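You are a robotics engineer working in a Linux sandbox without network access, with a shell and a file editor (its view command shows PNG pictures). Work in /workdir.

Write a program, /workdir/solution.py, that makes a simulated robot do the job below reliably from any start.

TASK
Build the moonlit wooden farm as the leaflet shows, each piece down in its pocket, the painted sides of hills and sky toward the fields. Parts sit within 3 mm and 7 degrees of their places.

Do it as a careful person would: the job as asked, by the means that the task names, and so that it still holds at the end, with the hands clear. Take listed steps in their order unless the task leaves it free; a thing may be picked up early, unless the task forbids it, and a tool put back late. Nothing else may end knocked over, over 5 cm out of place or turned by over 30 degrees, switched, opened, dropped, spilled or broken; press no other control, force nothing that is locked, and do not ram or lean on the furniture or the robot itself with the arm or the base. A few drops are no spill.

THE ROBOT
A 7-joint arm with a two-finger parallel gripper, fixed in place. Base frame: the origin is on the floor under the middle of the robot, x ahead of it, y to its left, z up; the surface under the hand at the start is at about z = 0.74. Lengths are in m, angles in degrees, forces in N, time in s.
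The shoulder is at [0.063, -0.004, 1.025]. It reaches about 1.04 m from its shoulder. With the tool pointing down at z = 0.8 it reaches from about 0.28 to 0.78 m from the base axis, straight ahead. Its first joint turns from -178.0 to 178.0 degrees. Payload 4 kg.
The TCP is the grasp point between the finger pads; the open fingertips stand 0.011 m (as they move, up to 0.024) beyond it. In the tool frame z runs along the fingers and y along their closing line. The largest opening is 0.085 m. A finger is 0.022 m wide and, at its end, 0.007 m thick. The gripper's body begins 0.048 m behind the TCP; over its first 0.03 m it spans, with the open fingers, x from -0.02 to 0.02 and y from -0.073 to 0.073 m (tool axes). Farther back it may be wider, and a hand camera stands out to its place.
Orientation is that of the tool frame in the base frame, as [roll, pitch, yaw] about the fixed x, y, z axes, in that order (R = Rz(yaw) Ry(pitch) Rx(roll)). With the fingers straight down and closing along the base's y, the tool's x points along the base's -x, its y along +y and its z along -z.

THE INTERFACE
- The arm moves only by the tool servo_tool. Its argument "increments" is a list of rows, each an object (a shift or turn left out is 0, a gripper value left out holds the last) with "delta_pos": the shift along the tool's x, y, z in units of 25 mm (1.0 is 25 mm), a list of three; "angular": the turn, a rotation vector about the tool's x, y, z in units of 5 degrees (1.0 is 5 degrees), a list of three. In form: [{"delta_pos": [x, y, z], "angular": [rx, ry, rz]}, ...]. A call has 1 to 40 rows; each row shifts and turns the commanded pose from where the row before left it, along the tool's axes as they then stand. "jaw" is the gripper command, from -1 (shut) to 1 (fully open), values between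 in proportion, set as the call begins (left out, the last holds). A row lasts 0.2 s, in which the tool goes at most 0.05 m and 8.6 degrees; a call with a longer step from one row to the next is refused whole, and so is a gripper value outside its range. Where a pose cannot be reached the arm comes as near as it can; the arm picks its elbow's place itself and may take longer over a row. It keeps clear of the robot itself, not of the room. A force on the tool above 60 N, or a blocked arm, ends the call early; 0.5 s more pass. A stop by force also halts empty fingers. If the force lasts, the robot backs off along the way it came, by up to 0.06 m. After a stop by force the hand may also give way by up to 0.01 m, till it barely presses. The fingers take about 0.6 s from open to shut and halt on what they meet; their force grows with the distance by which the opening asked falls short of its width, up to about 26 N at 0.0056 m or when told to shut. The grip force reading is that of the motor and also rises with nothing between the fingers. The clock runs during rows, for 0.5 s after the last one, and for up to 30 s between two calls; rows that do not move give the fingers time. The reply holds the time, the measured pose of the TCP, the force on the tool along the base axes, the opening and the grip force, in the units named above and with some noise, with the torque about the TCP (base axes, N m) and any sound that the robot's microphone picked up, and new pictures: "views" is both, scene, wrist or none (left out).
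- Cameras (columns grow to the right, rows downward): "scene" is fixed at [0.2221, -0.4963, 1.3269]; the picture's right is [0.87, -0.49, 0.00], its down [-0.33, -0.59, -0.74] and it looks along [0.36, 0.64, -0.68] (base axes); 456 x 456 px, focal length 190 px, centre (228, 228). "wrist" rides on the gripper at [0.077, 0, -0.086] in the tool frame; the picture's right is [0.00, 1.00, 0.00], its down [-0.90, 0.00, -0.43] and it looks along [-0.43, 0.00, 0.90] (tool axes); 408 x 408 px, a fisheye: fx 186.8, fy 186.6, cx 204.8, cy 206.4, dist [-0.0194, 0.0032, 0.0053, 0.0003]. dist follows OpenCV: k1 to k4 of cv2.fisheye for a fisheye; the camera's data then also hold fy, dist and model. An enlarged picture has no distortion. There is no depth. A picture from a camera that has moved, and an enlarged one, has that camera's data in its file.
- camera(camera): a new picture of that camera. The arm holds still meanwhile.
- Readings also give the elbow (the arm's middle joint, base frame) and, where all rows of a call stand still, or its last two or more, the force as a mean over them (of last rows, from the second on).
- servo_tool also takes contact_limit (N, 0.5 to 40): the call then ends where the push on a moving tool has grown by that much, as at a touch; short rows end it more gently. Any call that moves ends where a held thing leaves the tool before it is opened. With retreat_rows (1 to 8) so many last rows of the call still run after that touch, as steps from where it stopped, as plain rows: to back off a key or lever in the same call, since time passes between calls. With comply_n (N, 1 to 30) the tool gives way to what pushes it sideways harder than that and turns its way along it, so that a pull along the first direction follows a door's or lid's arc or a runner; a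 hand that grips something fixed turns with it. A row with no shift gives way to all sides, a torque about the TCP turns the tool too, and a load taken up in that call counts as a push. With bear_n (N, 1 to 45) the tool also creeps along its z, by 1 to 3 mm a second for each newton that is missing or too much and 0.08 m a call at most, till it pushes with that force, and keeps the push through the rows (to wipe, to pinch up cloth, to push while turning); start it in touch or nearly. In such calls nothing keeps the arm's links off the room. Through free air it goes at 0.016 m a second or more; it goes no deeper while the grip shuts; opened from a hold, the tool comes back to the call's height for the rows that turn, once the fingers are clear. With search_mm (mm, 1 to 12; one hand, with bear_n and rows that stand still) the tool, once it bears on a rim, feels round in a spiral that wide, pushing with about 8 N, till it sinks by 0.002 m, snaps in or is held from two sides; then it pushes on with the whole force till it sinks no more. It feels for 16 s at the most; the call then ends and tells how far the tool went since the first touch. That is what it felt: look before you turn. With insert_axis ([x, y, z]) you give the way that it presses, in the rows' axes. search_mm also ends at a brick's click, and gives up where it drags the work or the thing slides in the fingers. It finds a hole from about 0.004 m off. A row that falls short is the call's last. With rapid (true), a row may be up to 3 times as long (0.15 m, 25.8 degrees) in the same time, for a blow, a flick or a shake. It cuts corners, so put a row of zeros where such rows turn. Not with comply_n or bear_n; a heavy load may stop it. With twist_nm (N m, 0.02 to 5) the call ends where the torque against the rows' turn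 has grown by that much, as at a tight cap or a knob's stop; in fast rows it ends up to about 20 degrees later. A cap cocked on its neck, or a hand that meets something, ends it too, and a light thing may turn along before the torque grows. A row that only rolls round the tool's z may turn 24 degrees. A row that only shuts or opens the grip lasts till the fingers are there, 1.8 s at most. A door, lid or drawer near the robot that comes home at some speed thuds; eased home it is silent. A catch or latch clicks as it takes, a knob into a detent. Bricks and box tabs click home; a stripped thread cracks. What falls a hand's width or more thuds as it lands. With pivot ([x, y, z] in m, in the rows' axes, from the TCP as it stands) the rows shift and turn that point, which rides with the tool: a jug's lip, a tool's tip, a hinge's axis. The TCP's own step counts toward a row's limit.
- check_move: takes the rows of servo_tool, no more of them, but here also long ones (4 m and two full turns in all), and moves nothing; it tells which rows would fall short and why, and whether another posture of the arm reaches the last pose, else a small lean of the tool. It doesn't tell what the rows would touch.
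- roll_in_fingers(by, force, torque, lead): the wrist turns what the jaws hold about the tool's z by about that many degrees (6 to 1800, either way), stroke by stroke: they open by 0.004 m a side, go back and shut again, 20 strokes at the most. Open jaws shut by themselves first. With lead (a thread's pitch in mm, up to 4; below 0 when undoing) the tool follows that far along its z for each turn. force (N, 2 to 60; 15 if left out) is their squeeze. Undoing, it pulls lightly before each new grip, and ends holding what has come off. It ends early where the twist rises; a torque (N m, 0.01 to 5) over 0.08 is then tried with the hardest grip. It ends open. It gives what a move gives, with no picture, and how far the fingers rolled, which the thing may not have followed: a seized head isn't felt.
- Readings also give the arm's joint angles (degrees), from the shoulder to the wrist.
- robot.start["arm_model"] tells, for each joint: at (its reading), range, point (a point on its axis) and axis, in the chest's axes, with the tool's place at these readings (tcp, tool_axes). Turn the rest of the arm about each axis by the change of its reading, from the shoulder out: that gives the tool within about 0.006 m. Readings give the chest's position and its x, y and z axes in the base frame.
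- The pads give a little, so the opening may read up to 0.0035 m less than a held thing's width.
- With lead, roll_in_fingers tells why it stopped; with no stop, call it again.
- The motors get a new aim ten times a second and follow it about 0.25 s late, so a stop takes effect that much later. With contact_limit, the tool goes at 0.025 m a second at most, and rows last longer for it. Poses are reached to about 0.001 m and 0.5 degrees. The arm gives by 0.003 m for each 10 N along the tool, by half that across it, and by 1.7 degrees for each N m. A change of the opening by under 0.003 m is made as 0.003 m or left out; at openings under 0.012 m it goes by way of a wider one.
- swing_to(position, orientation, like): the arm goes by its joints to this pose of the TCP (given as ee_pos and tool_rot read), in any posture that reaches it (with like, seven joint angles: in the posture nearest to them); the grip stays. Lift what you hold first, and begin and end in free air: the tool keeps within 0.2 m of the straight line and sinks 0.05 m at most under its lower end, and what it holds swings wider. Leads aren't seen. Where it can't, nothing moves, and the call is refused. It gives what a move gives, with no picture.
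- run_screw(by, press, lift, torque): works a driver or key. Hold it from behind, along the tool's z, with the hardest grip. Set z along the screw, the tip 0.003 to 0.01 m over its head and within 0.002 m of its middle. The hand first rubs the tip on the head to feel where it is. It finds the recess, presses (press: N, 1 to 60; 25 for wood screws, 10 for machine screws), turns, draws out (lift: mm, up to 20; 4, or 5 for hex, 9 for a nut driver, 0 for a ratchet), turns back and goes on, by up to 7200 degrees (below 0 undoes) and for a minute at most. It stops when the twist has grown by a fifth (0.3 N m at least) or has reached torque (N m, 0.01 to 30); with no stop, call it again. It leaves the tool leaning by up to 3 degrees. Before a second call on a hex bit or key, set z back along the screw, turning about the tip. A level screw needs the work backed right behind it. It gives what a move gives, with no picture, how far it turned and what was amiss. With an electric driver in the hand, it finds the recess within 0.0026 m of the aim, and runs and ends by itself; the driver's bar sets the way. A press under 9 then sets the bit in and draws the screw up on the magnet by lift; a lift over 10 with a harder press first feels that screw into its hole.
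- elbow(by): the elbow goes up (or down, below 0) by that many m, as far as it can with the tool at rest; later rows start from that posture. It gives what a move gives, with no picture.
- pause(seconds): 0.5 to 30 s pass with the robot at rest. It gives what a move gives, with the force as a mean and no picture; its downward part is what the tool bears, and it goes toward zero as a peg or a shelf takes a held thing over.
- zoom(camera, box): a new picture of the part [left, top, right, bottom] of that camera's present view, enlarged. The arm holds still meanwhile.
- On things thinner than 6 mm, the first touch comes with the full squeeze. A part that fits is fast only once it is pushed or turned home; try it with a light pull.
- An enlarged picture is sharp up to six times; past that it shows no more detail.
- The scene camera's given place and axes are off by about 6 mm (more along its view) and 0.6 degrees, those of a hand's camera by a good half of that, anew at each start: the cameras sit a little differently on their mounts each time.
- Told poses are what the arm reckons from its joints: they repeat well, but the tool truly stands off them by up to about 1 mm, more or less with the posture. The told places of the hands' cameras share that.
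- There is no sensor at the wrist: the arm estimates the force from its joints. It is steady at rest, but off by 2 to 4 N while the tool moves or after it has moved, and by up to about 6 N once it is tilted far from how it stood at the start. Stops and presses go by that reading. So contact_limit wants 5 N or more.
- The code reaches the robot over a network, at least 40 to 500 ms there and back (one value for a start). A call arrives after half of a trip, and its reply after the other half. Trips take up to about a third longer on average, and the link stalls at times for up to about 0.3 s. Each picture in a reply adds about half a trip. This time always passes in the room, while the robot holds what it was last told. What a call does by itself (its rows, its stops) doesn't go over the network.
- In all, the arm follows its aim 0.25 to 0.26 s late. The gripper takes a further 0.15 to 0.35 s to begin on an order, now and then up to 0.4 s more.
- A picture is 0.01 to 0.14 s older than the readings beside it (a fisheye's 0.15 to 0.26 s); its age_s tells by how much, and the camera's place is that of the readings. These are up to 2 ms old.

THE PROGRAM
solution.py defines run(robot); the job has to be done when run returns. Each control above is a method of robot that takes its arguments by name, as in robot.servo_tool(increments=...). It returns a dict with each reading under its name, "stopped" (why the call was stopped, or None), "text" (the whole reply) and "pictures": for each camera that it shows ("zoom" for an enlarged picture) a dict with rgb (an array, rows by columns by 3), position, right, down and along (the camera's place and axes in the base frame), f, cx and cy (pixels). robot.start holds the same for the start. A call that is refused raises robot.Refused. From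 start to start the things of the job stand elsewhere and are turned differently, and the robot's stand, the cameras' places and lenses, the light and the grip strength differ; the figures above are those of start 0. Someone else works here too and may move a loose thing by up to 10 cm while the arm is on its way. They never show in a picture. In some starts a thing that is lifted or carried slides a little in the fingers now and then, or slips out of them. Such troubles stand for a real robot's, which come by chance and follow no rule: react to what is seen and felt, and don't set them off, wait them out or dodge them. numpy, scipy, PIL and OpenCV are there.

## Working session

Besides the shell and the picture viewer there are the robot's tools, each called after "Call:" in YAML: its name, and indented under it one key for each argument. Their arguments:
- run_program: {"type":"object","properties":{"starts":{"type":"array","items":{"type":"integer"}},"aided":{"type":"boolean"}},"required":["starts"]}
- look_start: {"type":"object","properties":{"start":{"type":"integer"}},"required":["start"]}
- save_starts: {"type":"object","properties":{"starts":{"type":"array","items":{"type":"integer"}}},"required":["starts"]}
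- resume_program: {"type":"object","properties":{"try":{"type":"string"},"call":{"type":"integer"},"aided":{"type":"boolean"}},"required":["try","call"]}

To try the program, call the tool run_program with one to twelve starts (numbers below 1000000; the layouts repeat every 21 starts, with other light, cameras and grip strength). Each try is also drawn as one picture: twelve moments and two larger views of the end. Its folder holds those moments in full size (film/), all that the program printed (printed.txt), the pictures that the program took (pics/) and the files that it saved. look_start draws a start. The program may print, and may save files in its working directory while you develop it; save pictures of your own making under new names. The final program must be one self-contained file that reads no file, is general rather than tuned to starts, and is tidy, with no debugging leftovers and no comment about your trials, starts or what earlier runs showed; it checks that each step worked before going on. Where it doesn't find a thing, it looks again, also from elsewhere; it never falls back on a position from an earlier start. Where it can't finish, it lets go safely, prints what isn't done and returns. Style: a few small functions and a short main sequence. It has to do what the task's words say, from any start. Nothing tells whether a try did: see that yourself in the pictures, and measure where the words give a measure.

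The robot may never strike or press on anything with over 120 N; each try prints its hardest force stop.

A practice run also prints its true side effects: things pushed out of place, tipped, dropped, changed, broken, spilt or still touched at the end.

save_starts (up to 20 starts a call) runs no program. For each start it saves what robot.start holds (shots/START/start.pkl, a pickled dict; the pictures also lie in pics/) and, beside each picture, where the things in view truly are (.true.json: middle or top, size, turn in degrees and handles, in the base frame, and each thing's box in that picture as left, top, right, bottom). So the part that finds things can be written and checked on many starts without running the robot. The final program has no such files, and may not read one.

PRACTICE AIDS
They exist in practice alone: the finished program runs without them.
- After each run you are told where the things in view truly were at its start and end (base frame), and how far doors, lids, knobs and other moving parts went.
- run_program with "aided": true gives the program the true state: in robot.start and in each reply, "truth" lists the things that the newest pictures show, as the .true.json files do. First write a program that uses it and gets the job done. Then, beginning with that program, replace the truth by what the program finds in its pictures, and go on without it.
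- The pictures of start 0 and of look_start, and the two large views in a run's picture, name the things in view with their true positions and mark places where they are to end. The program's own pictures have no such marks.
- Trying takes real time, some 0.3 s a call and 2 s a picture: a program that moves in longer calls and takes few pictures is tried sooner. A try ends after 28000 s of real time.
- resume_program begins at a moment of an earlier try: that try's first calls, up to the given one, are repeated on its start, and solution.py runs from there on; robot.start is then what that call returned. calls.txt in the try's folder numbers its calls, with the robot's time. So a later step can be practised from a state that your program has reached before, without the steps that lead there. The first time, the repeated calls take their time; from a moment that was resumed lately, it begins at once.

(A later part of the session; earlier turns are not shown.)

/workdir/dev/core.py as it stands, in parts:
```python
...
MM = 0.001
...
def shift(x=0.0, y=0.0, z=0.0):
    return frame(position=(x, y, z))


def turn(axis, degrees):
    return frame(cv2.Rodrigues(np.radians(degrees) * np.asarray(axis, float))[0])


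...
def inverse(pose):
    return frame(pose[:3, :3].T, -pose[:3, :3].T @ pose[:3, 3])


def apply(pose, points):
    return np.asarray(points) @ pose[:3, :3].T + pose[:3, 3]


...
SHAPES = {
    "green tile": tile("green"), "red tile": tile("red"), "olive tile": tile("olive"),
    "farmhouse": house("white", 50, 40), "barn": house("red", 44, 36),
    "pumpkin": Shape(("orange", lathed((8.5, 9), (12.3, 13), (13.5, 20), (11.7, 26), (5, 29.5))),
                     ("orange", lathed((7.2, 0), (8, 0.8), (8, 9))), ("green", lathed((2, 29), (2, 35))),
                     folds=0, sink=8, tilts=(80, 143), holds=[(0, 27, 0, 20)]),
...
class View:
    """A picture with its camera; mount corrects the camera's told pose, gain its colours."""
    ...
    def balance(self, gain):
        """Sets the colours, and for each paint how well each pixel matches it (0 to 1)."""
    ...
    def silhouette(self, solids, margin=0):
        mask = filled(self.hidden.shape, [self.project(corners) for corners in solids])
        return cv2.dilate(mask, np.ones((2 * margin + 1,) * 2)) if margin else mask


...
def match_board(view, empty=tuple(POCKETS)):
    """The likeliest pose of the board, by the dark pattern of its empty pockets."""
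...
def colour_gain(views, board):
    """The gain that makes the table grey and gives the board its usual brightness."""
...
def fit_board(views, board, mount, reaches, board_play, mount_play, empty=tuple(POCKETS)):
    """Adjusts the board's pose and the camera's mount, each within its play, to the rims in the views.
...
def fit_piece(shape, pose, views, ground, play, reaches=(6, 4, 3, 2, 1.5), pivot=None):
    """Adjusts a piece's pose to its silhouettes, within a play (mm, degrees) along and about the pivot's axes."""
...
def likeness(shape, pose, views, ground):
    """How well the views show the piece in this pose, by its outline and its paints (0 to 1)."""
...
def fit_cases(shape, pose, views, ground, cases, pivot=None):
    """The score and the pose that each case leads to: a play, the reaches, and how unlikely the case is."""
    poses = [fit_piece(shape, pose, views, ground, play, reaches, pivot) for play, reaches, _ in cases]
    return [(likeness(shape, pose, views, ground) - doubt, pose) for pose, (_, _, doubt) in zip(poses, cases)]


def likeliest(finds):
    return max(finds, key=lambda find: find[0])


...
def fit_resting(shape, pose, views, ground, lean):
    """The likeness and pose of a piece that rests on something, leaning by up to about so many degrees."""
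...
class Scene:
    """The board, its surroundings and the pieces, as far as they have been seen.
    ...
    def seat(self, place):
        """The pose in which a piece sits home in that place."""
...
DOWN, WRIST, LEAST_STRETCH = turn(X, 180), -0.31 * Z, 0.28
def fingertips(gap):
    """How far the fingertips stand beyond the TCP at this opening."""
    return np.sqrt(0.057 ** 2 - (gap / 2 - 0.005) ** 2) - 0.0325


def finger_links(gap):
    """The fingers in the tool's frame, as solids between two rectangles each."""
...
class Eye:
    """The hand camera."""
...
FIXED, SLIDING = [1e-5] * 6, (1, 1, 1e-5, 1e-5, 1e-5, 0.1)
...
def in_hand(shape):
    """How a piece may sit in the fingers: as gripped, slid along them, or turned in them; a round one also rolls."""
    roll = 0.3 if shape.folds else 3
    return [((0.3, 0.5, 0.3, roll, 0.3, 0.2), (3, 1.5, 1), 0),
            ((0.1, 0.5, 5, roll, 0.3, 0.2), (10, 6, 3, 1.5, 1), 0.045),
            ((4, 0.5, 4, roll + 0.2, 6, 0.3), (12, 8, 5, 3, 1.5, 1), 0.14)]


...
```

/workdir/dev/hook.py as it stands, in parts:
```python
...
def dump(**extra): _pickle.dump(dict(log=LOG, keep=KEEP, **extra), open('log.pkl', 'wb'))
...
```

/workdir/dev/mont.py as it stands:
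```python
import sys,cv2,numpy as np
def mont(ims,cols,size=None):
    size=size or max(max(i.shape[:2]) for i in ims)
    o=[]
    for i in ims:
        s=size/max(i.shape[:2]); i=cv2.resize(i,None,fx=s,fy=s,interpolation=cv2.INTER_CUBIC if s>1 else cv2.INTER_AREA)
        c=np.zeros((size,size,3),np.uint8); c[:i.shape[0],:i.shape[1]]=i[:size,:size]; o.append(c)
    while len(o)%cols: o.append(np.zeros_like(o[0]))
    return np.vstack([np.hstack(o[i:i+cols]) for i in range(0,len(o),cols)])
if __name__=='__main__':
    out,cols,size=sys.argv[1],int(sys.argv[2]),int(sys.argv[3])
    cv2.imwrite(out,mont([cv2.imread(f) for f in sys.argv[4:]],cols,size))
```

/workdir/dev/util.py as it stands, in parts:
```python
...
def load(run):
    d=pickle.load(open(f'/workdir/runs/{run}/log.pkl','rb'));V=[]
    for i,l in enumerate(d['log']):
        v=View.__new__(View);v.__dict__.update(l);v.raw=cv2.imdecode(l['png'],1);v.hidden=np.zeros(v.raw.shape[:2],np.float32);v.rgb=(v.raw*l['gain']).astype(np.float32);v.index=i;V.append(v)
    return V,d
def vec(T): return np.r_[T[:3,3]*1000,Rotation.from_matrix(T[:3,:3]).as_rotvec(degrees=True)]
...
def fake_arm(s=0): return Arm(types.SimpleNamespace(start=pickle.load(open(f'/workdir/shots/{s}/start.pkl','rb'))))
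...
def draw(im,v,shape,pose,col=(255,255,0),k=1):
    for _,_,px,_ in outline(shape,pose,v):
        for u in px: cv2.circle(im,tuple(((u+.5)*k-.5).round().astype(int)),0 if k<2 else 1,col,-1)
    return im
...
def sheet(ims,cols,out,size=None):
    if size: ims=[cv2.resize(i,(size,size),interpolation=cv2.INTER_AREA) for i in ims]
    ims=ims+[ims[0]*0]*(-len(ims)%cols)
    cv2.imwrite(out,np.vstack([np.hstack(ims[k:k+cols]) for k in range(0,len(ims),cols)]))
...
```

```bash
cd /workdir && cat src/30_view.py; cat dev/hook.py dev/build.py
```

```text
# ---------------------------------------------------------------- pictures

BOARD_GREEN = 124

# The ranges of log(red / green), log(blue / green) and brightness, with the table as grey of about 190.
PAINTS = {
    "green": ((-1.1, -0.2), (-0.85, -0.1), (0, 300)), "leaf": ((-0.8, -0.15), (-1.8, -0.6), (0, 300)),
    "olive": ((-0.16, 0.28), (-2.4, -0.65), (0, 300)), "orange": ((0.35, 1.1), (-2.2, -0.7), (20, 330)),
    "red": ((0.72, 1.7), (-0.75, 0.05), (20, 330)), "brown": ((0.42, 0.85), (-0.75, -0.15), (0, 220)),
    "bark": ((0.55, 1.4), (-1.4, -0.45), (0, 220)), "wood": ((0.06, 0.34), (-0.62, -0.17), (30, 330)),
    "navy": ((-0.3, 0.12), (0.06, 0.7), (-20, 170)), "grey": ((-0.12, 0.12), (-0.2, 0.16), (0, 118)),
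    "white": ((-0.14, 0.15), (-0.225, -0.025), (60, 330)),
}


class View:
    """A picture with its camera; mount corrects the camera's told pose, gain its colours."""

    def __init__(self, picture, mount=np.eye(4), gain=1.0):
        axes = Rotation.from_matrix(np.array([picture[k] for k in ("right", "down", "along")]).T)
        self.told = frame(axes.as_matrix(), picture["position"])
        self.pose = self.told @ mount
        self.focal = np.array([picture["f"], picture.get("fy", picture["f"])])
        self.centre = np.array([picture["cx"], picture["cy"]]) - 0.5
        self.distortion = picture.get("dist")
        self.raw = picture["rgb"]
        self.hidden = np.zeros(self.raw.shape[:2], np.float32)
        self.balance(gain)

    def balance(self, gain):
        """Sets the colours, and for each paint how well each pixel matches it (0 to 1)."""
        self.rgb = (self.raw * gain).astype(np.float32)
        self.rgb[(self.raw[..., 1] > 250) & (self.raw[..., 2] > 200)] = (255, 250, 230)
        smooth = cv2.GaussianBlur(self.rgb, (0, 0), 0.7) + 4
        traits = np.log(smooth[..., 0] / smooth[..., 1]), np.log(smooth[..., 2] / smooth[..., 1]), smooth.max(-1) - 4
        self.paints = {name: 1 / (1 + np.max([np.abs(2 * trait - low - high) / (high - low)
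                                              for trait, (low, high) in zip(traits, ranges)], 0) ** 8)
                       for name, ranges in PAINTS.items()}
        self.painted = np.max([match for name, match in self.paints.items() if name != "wood"], 0)

    def project(self, points, pose=None):
        local = apply(inverse(self.pose if pose is None else pose), points)
        if self.distortion is None:
            return self.centre + self.focal * local[..., :2] / np.maximum(local[..., 2:], 5 * MM)
        theta = np.arctan2(np.linalg.norm(local[..., :2], axis=-1, keepdims=True), local[..., 2:])
        radius = theta * np.polyval([*self.distortion[::-1], 1], theta ** 2)
        return self.centre + self.focal * radius * unit(local[..., :2])

    def on_level(self, pixels, height):
        rays = np.insert((pixels - self.centre) / self.focal, 2, 1.0, axis=-1) @ self.pose[:3, :3].T
        return self.pose[:3, 3] + rays * (height - self.pose[2, 3]) / rays[..., 2:]

    def pixel_size(self, point):
        return max((point - self.pose[:3, 3]) @ self.pose[:3, 2], 0.05) / self.focal[0]

    def shows(self, pixels, margin=3):
        inside = ((pixels > margin) & (pixels < np.array(self.hidden.shape[::-1]) - 1 - margin)).all(-1)
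        return inside & (sample(self.hidden, pixels) < 0.5)

    def silhouette(self, solids, margin=0):
        mask = filled(self.hidden.shape, [self.project(corners) for corners in solids])
        return cv2.dilate(mask, np.ones((2 * margin + 1,) * 2)) if margin else mask


def filled(size, polygons):
    mask = np.zeros(size, np.float32)
    for pixels in polygons:
        cv2.fillConvexPoly(mask, cv2.convexHull(pixels.clip(-9999, 9999).round().astype(np.int32)), 1)
    return mask


def sample(image, pixels):
    grid = np.array(pixels, np.float32, ndmin=3)
    return cv2.remap(image, grid, None, cv2.INTER_CUBIC).reshape(pixels.shape[:-1] + image.shape[2:])


import pickle as _pickle, time as _time, os as _os, builtins as _b, traceback as _tb
np.set_printoptions(suppress=True, precision=1, linewidth=200)
LOG, KEEP, CTX = [], [], {}
def _logged(method):
    def wrapped(self, *a, **k):
        v = method(self, *a, **k); CTX['arm'] = self.arm
        LOG.append(dict(told=v.told, pose=v.pose, focal=v.focal, centre=v.centre, distortion=v.distortion, gain=self.gain, tool=self.arm.pose, args=a,
                        gap=self.arm.state['finger_gap'], time=self.arm.state['time'], q=self.arm.state['joint angles'], png=cv2.imencode('.jpg', v.raw, [cv2.IMWRITE_JPEG_QUALITY, 95, cv2.IMWRITE_JPEG_SAMPLING_FACTOR, cv2.IMWRITE_JPEG_SAMPLING_FACTOR_444])[1]))
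        v.index = len(LOG) - 1
        return v
    return wrapped
Eye.zoom, Eye.wide = _logged(Eye.zoom), _logged(Eye.wide)
def dump(**extra): _pickle.dump(dict(log=LOG, keep=KEEP, **extra), open('log.pkl', 'wb'))
def vec(T): return np.r_[T[:3,3]*1000,Rotation.from_matrix(T[:3,:3]).as_rotvec(degrees=True)]
def note(*a):
    with open('out.txt', 'a') as f: _b.print('%5.0f v%-3d' % (CTX['arm'].state['time'] if CTX else 0, len(LOG) - 1), *[('%.2f' % x if isinstance(x, (float, np.floating)) else x) for x in a], file=f)
def keep(tag, name, pose, views): KEEP.append((tag, name, pose, [v.index for v in views]))
_run = run
def run(robot):
    try: _run(robot)
    except Exception: note(_tb.format_exc()); print('CRASH', _tb.format_exc()[-400:])
    note('END cpu', _time.process_time()); dump()
import sys,glob,re
src=''.join(open(f).read() for f in sorted(glob.glob('/workdir/src/*.py')))
clean=''.join(l for l in src.splitlines(True) if not l.rstrip().endswith('# DEV'))
open('/workdir/dev/core.py','w').write(clean)
extra=''.join(open(f'/workdir/dev/{f}.py').read() for f in sys.argv[1:] if f!='final')
if len(sys.argv)>1: open('/workdir/solution.py','w').write((src.rstrip()+'\n\n\n'+extra) if extra else clean.rstrip()+'\n')
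```

```bash
cd /workdir/dev && cat > t64.py <<'E'
"""offline replay of a final build's pictures (031_143): calibration and the sky in the fingers"""
from util import *
D='/workdir/runs/031_start143/pics/'
def pic(k,kind='zoom'):
    p=json.load(open(f'{D}{k:03d}_{kind}.json'));p['rgb']=cv2.imread(f'{D}{k:03d}_{kind}.png')[:,:,::-1].copy();return p
arm=fake_arm(143%21);eye=Eye(arm)
K=sorted(int(f.split('/')[-1].split('_')[0]) for f in glob.glob(D+'*_zoom.png'))
def view(k,gap=.085,mount=np.eye(4),gain=1.0):
    v=View(pic(k),mount,gain);v.tool=v.told@inverse(eye.place);v.index=k
    v.hidden=v.silhouette([apply(v.tool,l) for l in finger_links(gap)]);return v
try: board,mount,gain,rack=pickle.load(open('/tmp/c143.pkl','rb'))
except OSError:
    v=view(6);board,_,sh=fit_board([v],match_board(v),np.eye(4),(5,4,2),(10,10,10,1,1,3),FIXED)
    views=[view(k) for k in K[1:10]];mount=np.eye(4)
    for some,reaches in ((views[:6],(5,4,3)),(views,(10,7,4,3,2,1,1))):
        board,mount,sh=fit_board(some,board,mount,reaches,(10,10,2,.1,.1,2),(4,4,4,.5,.5,.5))
    print('cal',sh,vec(mount),vec(board))
    board=shift(*board[:3,3])@turn(Z,np.degrees(np.arctan2(board[1,0],board[0,0])))
    S=[view(k,mount=mount) for k in K[10:18]];gain=colour_gain(S,board)
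    for v in S: v.balance(gain)
    rack=Scene(board,S)
    pickle.dump((board,mount,gain,rack),open('/tmp/c143.pkl','wb'))
scene=rack;sky=SHAPES['sky']
def V(k,gap=.0088): return view(k,gap,mount,gain)
if __name__=='__main__':
    vs=[V(k,.07) for k in (506,507,509,510)]+[V(k,.017) for k in (514,515)]
    sc,p0=fit_resting(sky,scene.seat('rack'),vs,scene.ground,.01)
    print('in rack',sc,vec(inverse(board)@p0))
    sc,p1=fit_resting(sky,scene.seat('rack'),vs,scene.ground,5);print('in rack, leaning',sc,vec(inverse(board)@p1))
    print('hover tool in piece',vec(inverse(p0)@vs[-1].tool))
    for k in (522,523,524,540,541,542,560,561,562,581,582,585,586,598,611,624,644,664,676,692,708,721,739):
        print(k,vec(inverse(board)@V(k).tool@inverse(turn(Z,90)@DOWN)))
E
OMP_NUM_THREADS=1 python3 t64.py
```

```text
cal 0.8823529411764706 [-4.45 -5.78  4.64 -0.12 -0.07 -0.12] [ 405.52 -268.92  767.2     0.03   -0.04  -44.92]
in rack 0.889759889319495 [116.66 280.16 -16.36   0.    -0.     0.05]
in rack, leaning 0.8828433299213637 [116.95 280.35 -16.23   0.14  -0.14   0.06]
hover tool in piece [  1.39  -0.23 190.93 127.4  127.13  -0.09]
522 [ 78.51   0.1  153.78  -0.2   -0.54  -0.09]
523 [ 78.61   0.11 153.78  -0.2   -0.52  -0.09]
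524 [ 78.7    0.12 153.86  -0.19  -0.49  -0.1 ]
540 [ 79.21   0.63 166.22  -0.09  -0.28   0.25]
541 [ 79.2    0.63 166.12  -0.09  -0.27   0.25]
542 [ 79.19   0.63 166.12  -0.09  -0.26   0.25]
560 [ 77.22   1.05 166.31   0.14   0.14   0.55]
561 [ 77.14   1.01 166.29   0.16   0.15   0.55]
562 [ 77.13   1.   166.29   0.16   0.15   0.54]
581 [ 77.64   0.23 165.56   0.4    0.1    0.14]
582 [ 77.64   0.23 165.57   0.4    0.09   0.12]
585 [123.93 279.01 159.48  -0.42  -1.37  -1.69]
586 [123.92 279.01 159.48  -0.43  -1.36  -1.68]
598 [118.16 279.66 160.06  -0.33  -0.58   0.09]
611 [119.38 278.79 160.68  -0.64  -0.73   0.1 ]
624 [119.72 277.29 159.89  -0.51  -0.37   0.33]
644 [118.96 277.23 160.1   -0.73  -0.61  -0.07]
664 [118.57 280.32 160.43  -0.76  -0.14   0.67]
676 [120.88 280.2  159.68  -0.64  -0.63   0.38]
692 [118.61 277.51 159.41  -0.88  -0.73   0.01]
708 [119.22 279.95 159.78  -1.15  -0.94   0.13]
721 [119.05 279.52 159.6   -1.16  -0.73   0.64]
739 [118.74 277.3  160.3   -1.18  -0.39   0.42]
```

```bash
cd /workdir/dev && cat > t65.py <<'E'
from t64 import *
ims=[]
g0=shift(0,0,.127)@turn(Z,90)@DOWN@shift(0,0,.012-fingertips(.009))
g=g0
for ks in ((522,523),(540,541),(560,561),(581,582),(585,586),(598,599),(611,612),(624,625),(644,645),(739,740)):
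    vs=[V(k) for k in ks];tool=vs[0].tool;p=tool@inverse(g)
    finds=fit_cases(sky,p,vs,scene.ground,in_hand(sky),tool@shift(z=.018))
    nr=[f for f in finds if f[1][2,3]<p[2,3]+1.5*MM];s,q=likeliest(finds[:1]+nr);g=inverse(q)@tool
    pf=fit_piece(sky,tool@inverse(g0),vs,scene.ground,(8,5,15,4,8,4),(16,12,8,5,3,1.5,1),tool@shift(z=.018))
    print(ks,np.array([f[0] for f in finds]),'est',vec(inverse(tool)@q@g0),'| free %.2f'%likeness(sky,pf,vs,scene.ground),vec(inverse(tool)@pf@g0))
    if ks[0]<590:
        for v in vs: ims.append(draw(draw(bgr(v,v.index),v,sky,q),v,sky,pf,(0,0,255)))
sheet(ims[:8],4,'/tmp/a.png')
E
OMP_NUM_THREADS=1 python3 t65.py
```

```text
(522, 523) [0.33 0.68 0.51] est [-0.01 -1.62 13.69  0.31  0.02 -0.02] | free 0.75 [ 2.83 -1.46 17.63  0.65  1.35 -0.08]
(540, 541) [0.63 0.65 0.54] est [-0.01 -1.45 14.8   0.42  0.11 -0.03] | free 0.78 [ 1.16 -1.16 19.63  0.52  2.34 -0.18]
(560, 561) [0.41 0.44 0.22] est [-0.04 -1.79 14.81  0.54  0.01 -0.59] | free 0.84 [-13.57  -3.34  -5.74   4.32   9.62  -1.14]
(581, 582) [0.29 0.43 0.19] est [-0.05 -2.   14.77  0.67  0.04 -0.97] | free 0.83 [-11.92  -3.28  -7.69   4.66   8.46  -1.34]
(585, 586) [0.6  0.59 0.52] est [-0.01 -1.32 14.78  0.57  0.16 -0.12] | free 0.77 [ 1.22 -1.18 19.05  0.48  1.72 -0.12]
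(598, 599) [0.7  0.64 0.63] est [ 0.01 -1.69 14.77  0.53  0.33  0.18] | free 0.78 [ 2.58 -1.66 15.26  0.56  4.38  0.13]
(611, 612) [0.54 0.64 0.56] est [-1.9  -1.87 14.98  0.9   5.23  0.16] | free 0.67 [-0.77 -2.07 12.17  0.83  4.41  0.12]
(624, 625) [0.72 0.72 0.63] est [-1.92 -1.85 15.01  0.73  5.02 -0.11] | free 0.77 [ 1.35 -1.84 13.14  0.82  2.29 -0.  ]
(644, 645) [0.76 0.68 0.66] est [-1.91 -1.75 14.98  0.7   5.22 -0.  ] | free 0.79 [ 2.16 -1.72 13.66  0.84  6.69 -0.07]
(739, 740) [0.7  0.73 0.63] est [-1.9  -1.33 20.15  0.63  5.04 -0.04] | free 0.77 [ 1.22 -1.62 14.47  0.6   2.31  0.1 ]
```

View /tmp/a.png

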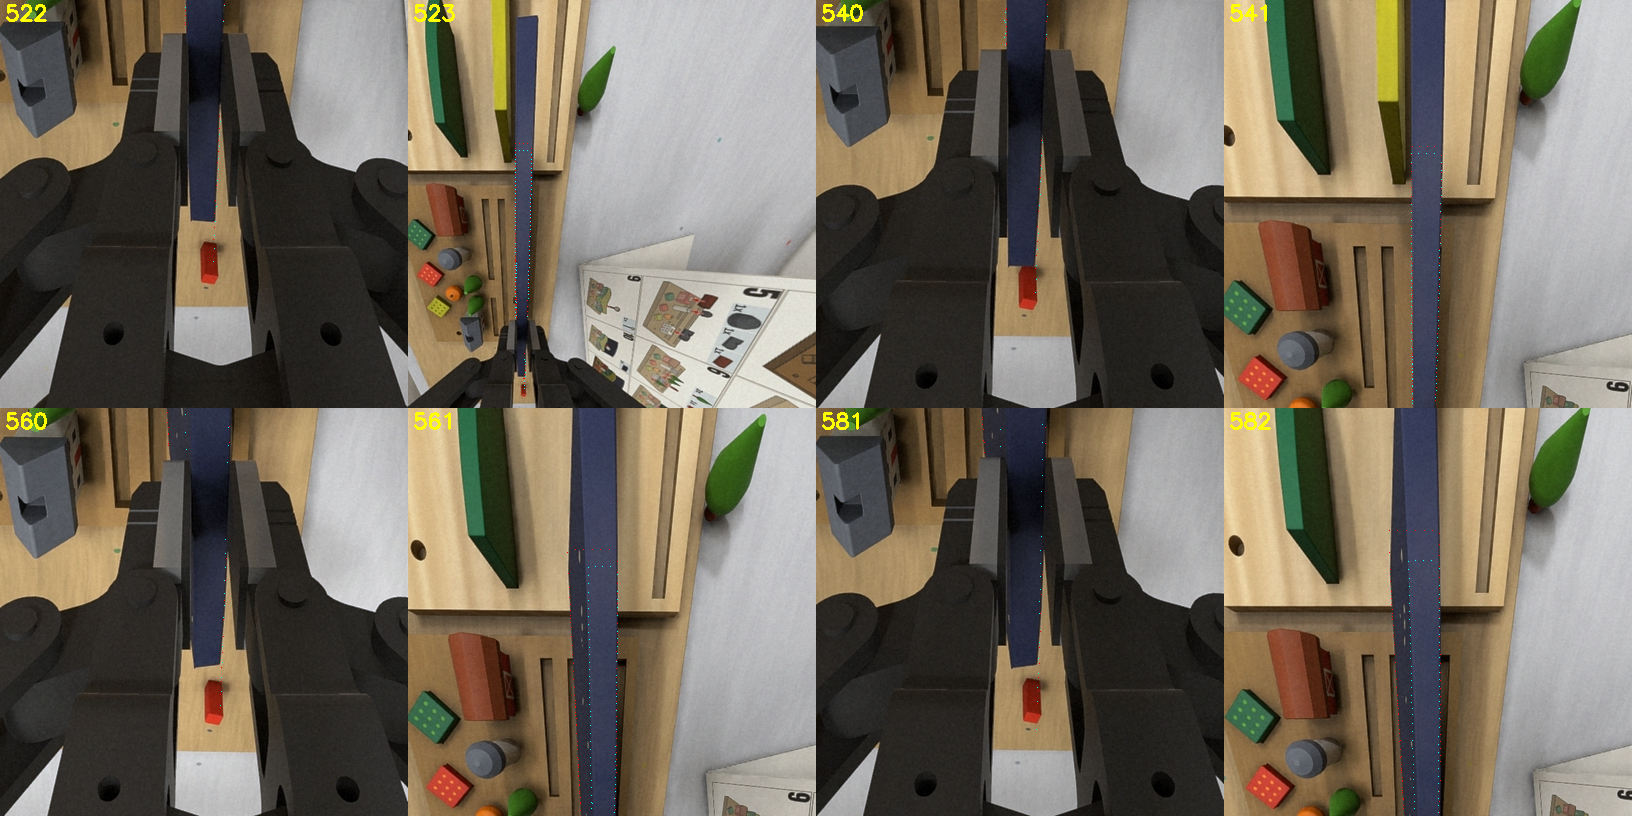

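```bash
cd /workdir/dev && cat > t66.py <<'E'
from t64 import *
ims=[]
g0=shift(0,0,.127)@turn(Z,90)@DOWN@shift(0,0,.012-fingertips(.009))
for ks in ((522,523),(540,541),(560,561),(581,582),(585,586),(598,599),(644,645),(739,740)):
    vs=[V(k) for k in ks];tool=vs[0].tool;piv=tool@shift(z=.018);out=[]
    for a in (-24,-16,-8,0,8,16,24):
        p=piv@turn(Y,a)@inverse(piv)@tool@inverse(g0)
        s,q=fit_cases(sky,p,vs,scene.ground,in_hand(sky)[2:],piv)[0];out.append((s+.14,q))
    s,q=likeliest(out)
    pf=fit_piece(sky,q,vs,scene.ground,(4,3,4,4,6,2),(12,8,5,3,1.5,1),piv)
    rel=lambda q:vec(inverse(piv)@q@g0@shift(z=.018))
    print(ks,np.array([f[0] for f in out]),'est',rel(q),'| free %.2f'%likeness(sky,pf,vs,scene.ground),rel(pf))
    if ks[0] in(522,540,560,598):
        for v in vs: ims.append(draw(draw(bgr(v,v.index),v,sky,q),v,sky,pf,(0,0,255)))
sheet(ims[:8],4,'/tmp/a.png')
E
OMP_NUM_THREADS=1 python3 t66.py
cd ..; echo; echo "in-hand scores of panels in the dev runs (gap<10):"; cat runs/0{21,22,26,27,28,30}_*/out.txt | grep inhand | awk '{g=$NF; if (g<10.5) {m=$4; if($5>m)m=$5; if($6>m)m=$6; printf "%.2f\n", int(m*20)/20}}' | sort | uniq -c; grep -H inhand runs/0{21,22,26,27,28,30}_*/out.txt | awk '{g=$NF; if (g<10.5 && ($0 ~ /SLID|FREE/)) print}' | cut -c6-170
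```

```text
(522, 523) [0.66 0.66 0.65 0.65 0.65 0.66 0.65] est [ 0.99 -1.9   9.74  0.41 -1.25  0.03] | free 0.69 [ 1.4  -1.91 12.23  0.71  0.18 -0.  ]
(540, 541) [0.33 0.33 0.47 0.47 0.48 0.5  0.51] est [-0.03 -1.59 12.55  0.59  2.36 -0.13] | free 0.65 [ 0.55 -1.5  15.77  0.56  1.99 -0.13]
(560, 561) [0.7  0.7  0.4  0.4  0.54 0.61 0.32] est [-3.89 -2.81 -4.93 -0.43  9.6  -1.41] | free 0.82 [-7.5  -4.73 -5.44  4.32  9.57 -1.16]
(581, 582) [0.38 0.3  0.33 0.36 0.31 0.47 0.62] est [-4.69 -2.62 -2.46 -0.94 11.09 -1.67] | free 0.72 [-6.76 -4.15 -5.84  3.02  9.12 -1.47]
(585, 586) [0.33 0.33 0.45 0.46 0.46 0.48 0.48] est [-0.49 -1.63 12.05  0.54  0.82 -0.06] | free 0.64 [-0.25 -1.51 15.34  0.51  1.08 -0.07]
(598, 599) [0.62 0.62 0.64 0.63 0.63 0.65 0.66] est [ 0.92 -1.94 12.19  0.62  4.17  0.13] | free 0.73 [ 1.63 -1.9  14.05  0.61  4.25  0.15]
(644, 645) [0.45 0.68 0.69 0.68 0.69 0.71 0.72] est [ 1.06 -2.04 12.11  0.82  6.74 -0.06] | free 0.78 [ 1.75 -2.01 13.57  0.85  6.91 -0.06]
(739, 740) [0.48 0.48 0.64 0.67 0.66 0.68 0.69] est [-0.36 -1.88 11.6   0.6   2.25  0.1 ] | free 0.75 [-0.08 -1.87 13.25  0.61  2.    0.13]

in-hand scores of panels in the dev runs (gap<10):
      1 0.40
      2 0.50
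      2 0.55
      2 0.60
      7 0.65
     16 0.70
     43 0.75
    157 0.80
    209 0.85
     95 0.90
      1 0.95
021_start24/out.txt:  899 v178   inhand 0.74 0.77 0.70 SLID foot [-0.2 -0.   3.1] rot [-0.  -0.1 -0. ] gap 7.90
021_start25/out.txt:  924 v150   inhand 0.60 0.63 0.71 FREE foot [-1.6 -0.3  4.7] rot [0.1 0.4 0.5] gap 8.80
021_start25/out.txt: 1197 v201   inhand 0.61 0.84 0.71 SLID foot [-0.2 -0.1  5.4] rot [-0.  -0.1  0. ] gap 8.80
021_start33/out.txt:  960 v180   inhand 0.66 0.75 0.74 SLID foot [-0.1 -0.3  8.2] rot [ 0.1 -0.1 -0.1] gap 8.80
021_start33/out.txt: 1015 v190   inhand 0.77 0.72 0.77 FREE foot [-5.5  0.5  2.6] rot [-0.3 -5.1  0.2] gap 8.80
021_start48/out.txt: 1105 v201   inhand 0.34 0.50 0.50 FREE foot [-2.5 -0.3  4.9] rot [ 0.2 -1.1  0. ] gap 8.80
021_start48/out.txt: 1136 v206   inhand 0.59 0.52 0.74 FREE foot [-9.5  0.2  0.9] rot [-0.3 -2.1  0.1] gap 8.80
021_start48/out.txt: 1165 v211   inhand 0.71 0.67 0.74 FREE foot [-4.9 -0.   1.7] rot [ 0.2 -0.7  0.1] gap 8.80
022_start63/out.txt:  883 v152   inhand 0.56 0.67 0.62 SLID foot [ 0.  -0.3  5.8] rot [-0.  -0.  -0.2] gap 8.70
022_start63/out.txt:  893 v154   inhand 0.67 0.62 0.74 FREE foot [-4.3 -0.2 -1.7] rot [-0.1 -2.3 -0. ] gap 8.70
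022_start71/out.txt: 1090 v217   inhand 0.68 0.78 0.72 SLID foot [-0.3  0.1  5.1] rot [-0.1 -0.1 -0. ] gap 8.00
022_start80/out.txt: 1099 v214   inhand 0.78 0.79 0.69 SLID foot [-0.1  0.3 -1.4] rot [-0.1 -0.1 -0. ] gap 8.10
026_start100/out.txt:  916 v177   inhand 0.69 0.78 0.72 SLID foot [0.2 0.5 2.1] rot [ 0.   0.2 -0. ] gap 8.80
026_start103/out.txt:  866 v147   inhand 0.63 0.66 0.68 FREE foot [-1.1 -0.4  3.8] rot [0.1 0.7 0.2] gap 8.80
026_start103/out.txt:  911 v154   inhand 0.72 0.76 0.74 SLID foot [-0.3 -0.3  4.9] rot [ 0.1 -0.2 -0.1] gap 8.80
026_start92/out.txt: 1323 v237   inhand 0.42 0.82 0.59 SLID foot [-0.2  0.   8.7] rot [-0.1 -0.1  0. ] gap 8.80
027_start106/out.txt: 1502 v253   inhand 0.73 0.78 0.75 SLID foot [-0.3 -0.1  4.3] rot [-0.  -0.2 -0. ] gap 8.60
027_start108/out.txt:  803 v145   inhand 0.69 0.82 0.76 SLID foot [-0.3 -1.   9.8] rot [ 0.1 -0.3 -0.2] gap 8.80
027_start115/out.txt: 1698 v248   inhand 0.69 0.78 0.69 SLID foot [-0.2  0.3  4.5] rot [ 0.1 -0.1  0. ] gap 8.00
027_start115/out.txt: 1752 v259   inhand 0.63 0.83 0.71 SLID foot [-0.7  0.4  4.6] rot [ 0.  -0.3  0.1] gap 8.80
028_start119/out.txt: 1532 v254   inhand 0.43 0.57 0.59 FREE foot [-11.9   0.    5.1] rot [-0.4 -3.9  0.3] gap 8.90
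028_start119/out.txt: 1557 v257   inhand 0.36 0.36 0.40 FREE foot [ 0.6 -0.1  3.2] rot [ 0.3 -0.2 -0.2] gap 8.90
028_start119/out.txt: 1579 v260   inhand 0.52 0.59 0.49 SLID foot [0.1 0.1 2.5] rot [0.1 0.  0. ] gap 9.20
028_start119/out.txt: 1621 v266   inhand 0.63 0.63 0.53 SLID foot [0.1 0.4 1.4] rot [ 0.1  0.  -0.1] gap 9.20
028_start119/out.txt: 1642 v269   inhand 0.75 0.80 0.72 SLID foot [ 0.7 -0.4  4.7] rot [ 0.2  0.3 -0.2] gap 9.20
028_start120/out.txt: 1204 v191   inhand 0.72 0.76 0.76 SLID foot [-0.2  0.6  3.2] rot [-0.3 -0.2 -0. ] gap 8.80
028_start120/out.txt: 1270 v199   inhand 0.75 0.69 0.75 FREE foot [-4.7  0.1  1.7] rot [-0.1 -5.4  0.2] gap 8.80
028_start121/out.txt:  189 v29    inhand 0.59 0.41 0.62 FREE foot [5.9 0.5 3.5] rot [0.8 1.9 0.1] gap 8.80
028_start121/out.txt: 1680 v257   inhand 0.37 0.34 0.51 FREE foot [3.5 0.5 5.5] rot [ 0.9  0.9 -0.1] gap 8.80
028_start121/out.txt: 1924 v296   inhand 0.00 0.66 0.61 FREE foot [10.7  0.3  4.6] rot [0.9 4.3 0.1] gap 8.80
028_start121/out.txt: 2985 v453   inhand 0.02 0.81 0.70 SLID foot [0.2 2.3 1.3] rot [ 0.2  0.1 -0. ] gap 8.80
028_start123/out.txt: 1019 v187   inhand 0.67 0.76 0.68 SLID foot [-0.4  0.7  3.9] rot [ 0.  -0.2  0. ] gap 8.00
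028_start127/out.txt:  435 v73    inhand 0.81 0.82 0.64 SLID foot [0.2 0.1 2. ] rot [-0.3  0.1 -0.1] gap 9.00
030_start121/out.txt:  351 v50    inhand 0.74 0.85 0.75 FREE foot [7.6 0.1 2.2] rot [-0.1  3.7 -0. ] gap 8.80
030_start121/out.txt: 1272 v198   inhand 0.61 0.87 0.76 SLID foot [-0.2 -0.5 13. ] rot [ 0.  -0.1 -0.1] gap 8.80
030_start130/out.txt: 1377 v200   inhand 0.61 0.80 0.62 SLID foot [0.1 0.5 4.2] rot [-0.   0.1 -0. ] gap 8.80
030_start132/out.txt: 1012 v193   inhand 0.77 0.78 0.69 SLID foot [-0.3  0.1 -1. ] rot [ 0.1 -0.2  0. ] gap 8.00
030_start133/out.txt: 1058 v178   inhand 0.69 0.67 0.70 FREE foot [-0.9  0.1  3.2] rot [0.1 0.2 0.2] gap 8.90
030_start138/out.txt: 1246 v213   inhand 0.56 0.81 0.54 SLID foot [ 0.1 -0.1 16.1] rot [ 0.3  0.  -0.2] gap 9.30
```

Call:
save_starts:
  starts: [143]

```text
shots/143: start.pkl, pics/000_scene.true.json, pics/000_wrist.true.json
```

View /tmp/a.png

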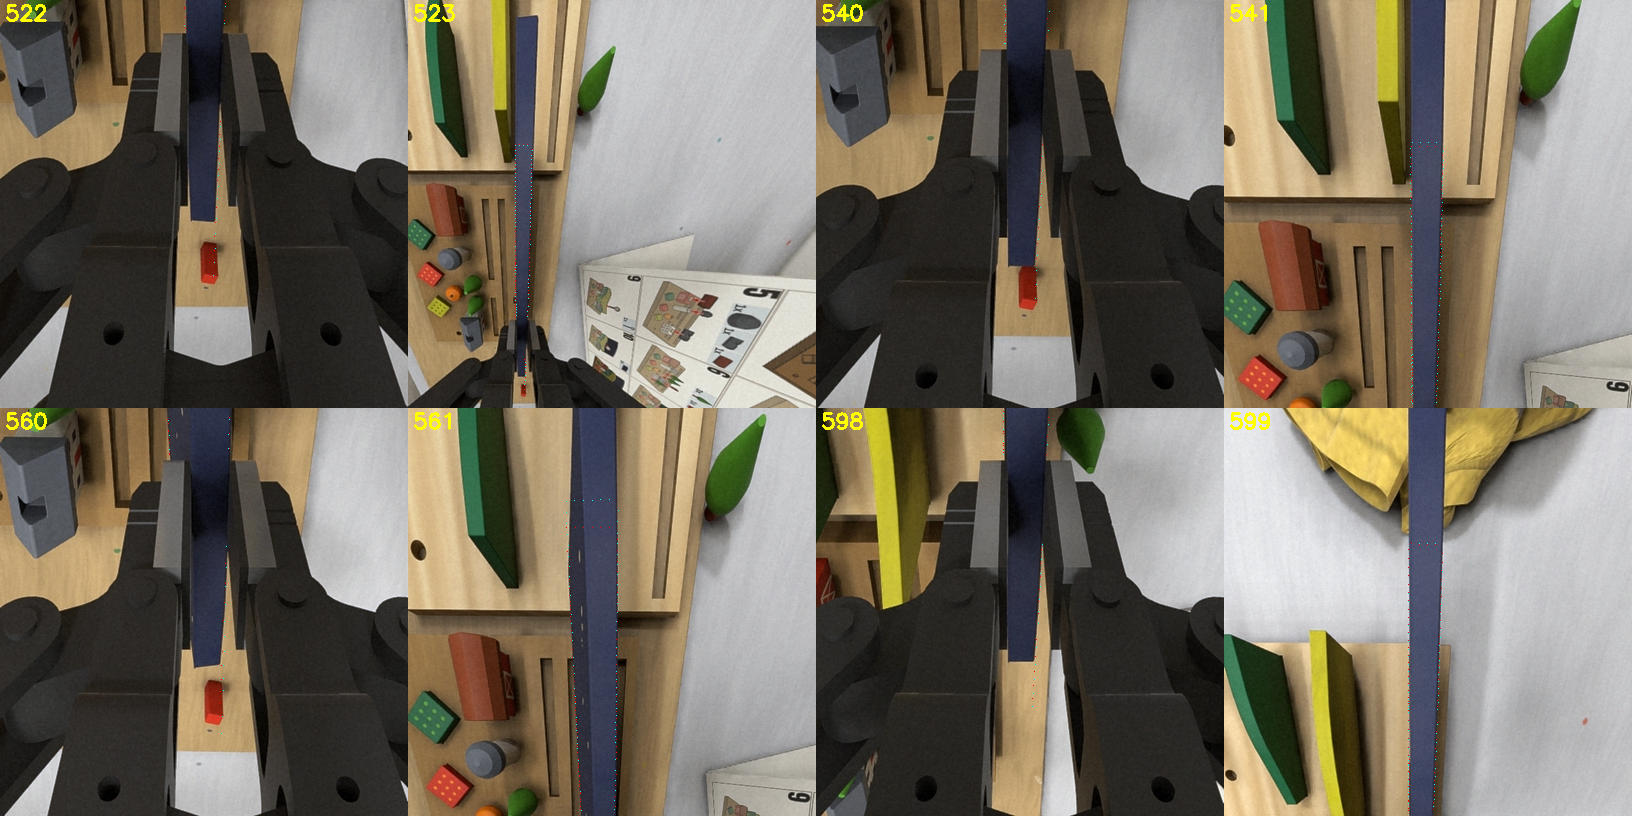

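```bash
cd /workdir/dev && sed -i 's/fake_arm(143%21)/fake_arm(143)/' t64.py && rm /tmp/c143.pkl && OMP_NUM_THREADS=1 python3 t64.py | head -6 && cat > t66.py <<'E'
from t64 import *
ims=[]
g0=shift(0,0,.127)@turn(Z,90)@DOWN@shift(0,0,.012-fingertips(.009))
p0=scene.seat('rack')
for k in (514,515): v=V(k,.017);ims.append(draw(bgr(v,k),v,sky,p0))
for ks in ((522,523),(540,541),(598,599)):
    vs=[V(k) for k in ks];tool=vs[0].tool;piv=tool@shift(z=.018);out=[]
    for x,a in itertools.product((-.03,-.015,0,.015,.03,.045),(-10,0,10)):
        p=piv@shift(x)@turn(Y,a)@inverse(piv)@tool@inverse(g0)
        s,q=fit_cases(sky,p,vs,scene.ground,in_hand(sky)[2:],piv)[0];out.append((s+.14,q))
    rel=lambda q:vec(inverse(piv)@q@g0@shift(z=.018))
    for s,q in sorted(out,key=lambda f:-f[0])[:5]: print(ks,'%.2f'%s,rel(q))
    s,q=likeliest(out)
    for v in vs: ims.append(draw(draw(bgr(v,v.index),v,sky,q),v,sky,tool@inverse(g0),(0,0,255)))
sheet(ims[:8],4,'/tmp/a.png')
E
OMP_NUM_THREADS=1 python3 t66.py; sed -n '519,545p' ../runs/031_start143/calls.txt | tr '\n' ';'
```

```text
cal 0.8832094175960347 [-4.45 -5.79  4.64 -0.12 -0.07 -0.12] [ 405.53 -268.92  767.19    0.03   -0.04  -44.92]
in rack 0.8895943664882862 [116.65 280.16 -16.36   0.    -0.     0.05]
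in rack, leaning 0.8820869247726473 [116.95 280.35 -16.22   0.14  -0.14   0.06]
hover tool in piece [   1.3     0.24  191.07 -127.4  -127.05    0.14]
522 [ 78.41   0.57 153.92  -0.15  -0.45  -0.12]
523 [ 78.52   0.58 153.91  -0.15  -0.43  -0.12]
(522, 523) 0.72 [44.88 -1.65 13.21  0.54  1.11 -0.01]
(522, 523) 0.71 [-13.56  -1.73  11.81   0.54   0.26  -0.02]
(522, 523) 0.71 [35.42 -1.73 10.95  0.53  1.68  0.02]
(522, 523) 0.71 [-28.99  -1.68  12.63   0.53   0.54  -0.  ]
(522, 523) 0.67 [35.24 -1.81  8.96  0.53  0.76  0.05]
(540, 541) 0.74 [44.35 -1.46 15.96  0.47 -1.41 -0.26]
(540, 541) 0.63 [29.29 -1.48 14.07  0.51 -0.03 -0.23]
(540, 541) 0.60 [-29.87  -1.45  13.14   0.44   1.03  -0.04]
(540, 541) 0.53 [46.15 -1.64 12.26  0.57 -2.48 -0.21]
(540, 541) 0.52 [14.45 -1.5  12.65  0.55  1.14 -0.19]
(598, 599) 0.89 [47.92 -1.44 16.96  0.4   1.19 -0.07]
(598, 599) 0.77 [30.48 -1.66 12.62  0.52  1.95  0.  ]
(598, 599) 0.73 [-28.78  -1.85  13.53   0.41   2.63   0.16]
(598, 599) 0.71 [46.09 -1.76 10.48  0.54 -0.51  0.03]
(598, 599) 0.69 [15.91 -1.75 11.78  0.52  2.93  0.05]
519 1034.7 s servo_tool;520 1035.7 s servo_tool;521 1036.8 s servo_tool;522 1039.3 s servo_tool;523 1041.4 s servo_tool;524 1043.9 s servo_tool;525 1046.2 s servo_tool;526 1047.8 s servo_tool;527 1049.8 s servo_tool;528 1050.2 s zoom;529 1050.8 s zoom;530 1052.2 s servo_tool;531 1057.0 s servo_tool;532 1057.3 s zoom;533 1057.8 s zoom;534 1059.2 s servo_tool;535 1060.4 s servo_tool;536 1061.9 s servo_tool;537 1063.0 s servo_tool;538 1064.0 s servo_tool;539 1066.5 s servo_tool;540 1068.8 s servo_tool;541 1071.2 s servo_tool;542 1074.0 s servo_tool;543 1075.6 s servo_tool;544 1077.4 s servo_tool;545 1077.8 s zoom;
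```

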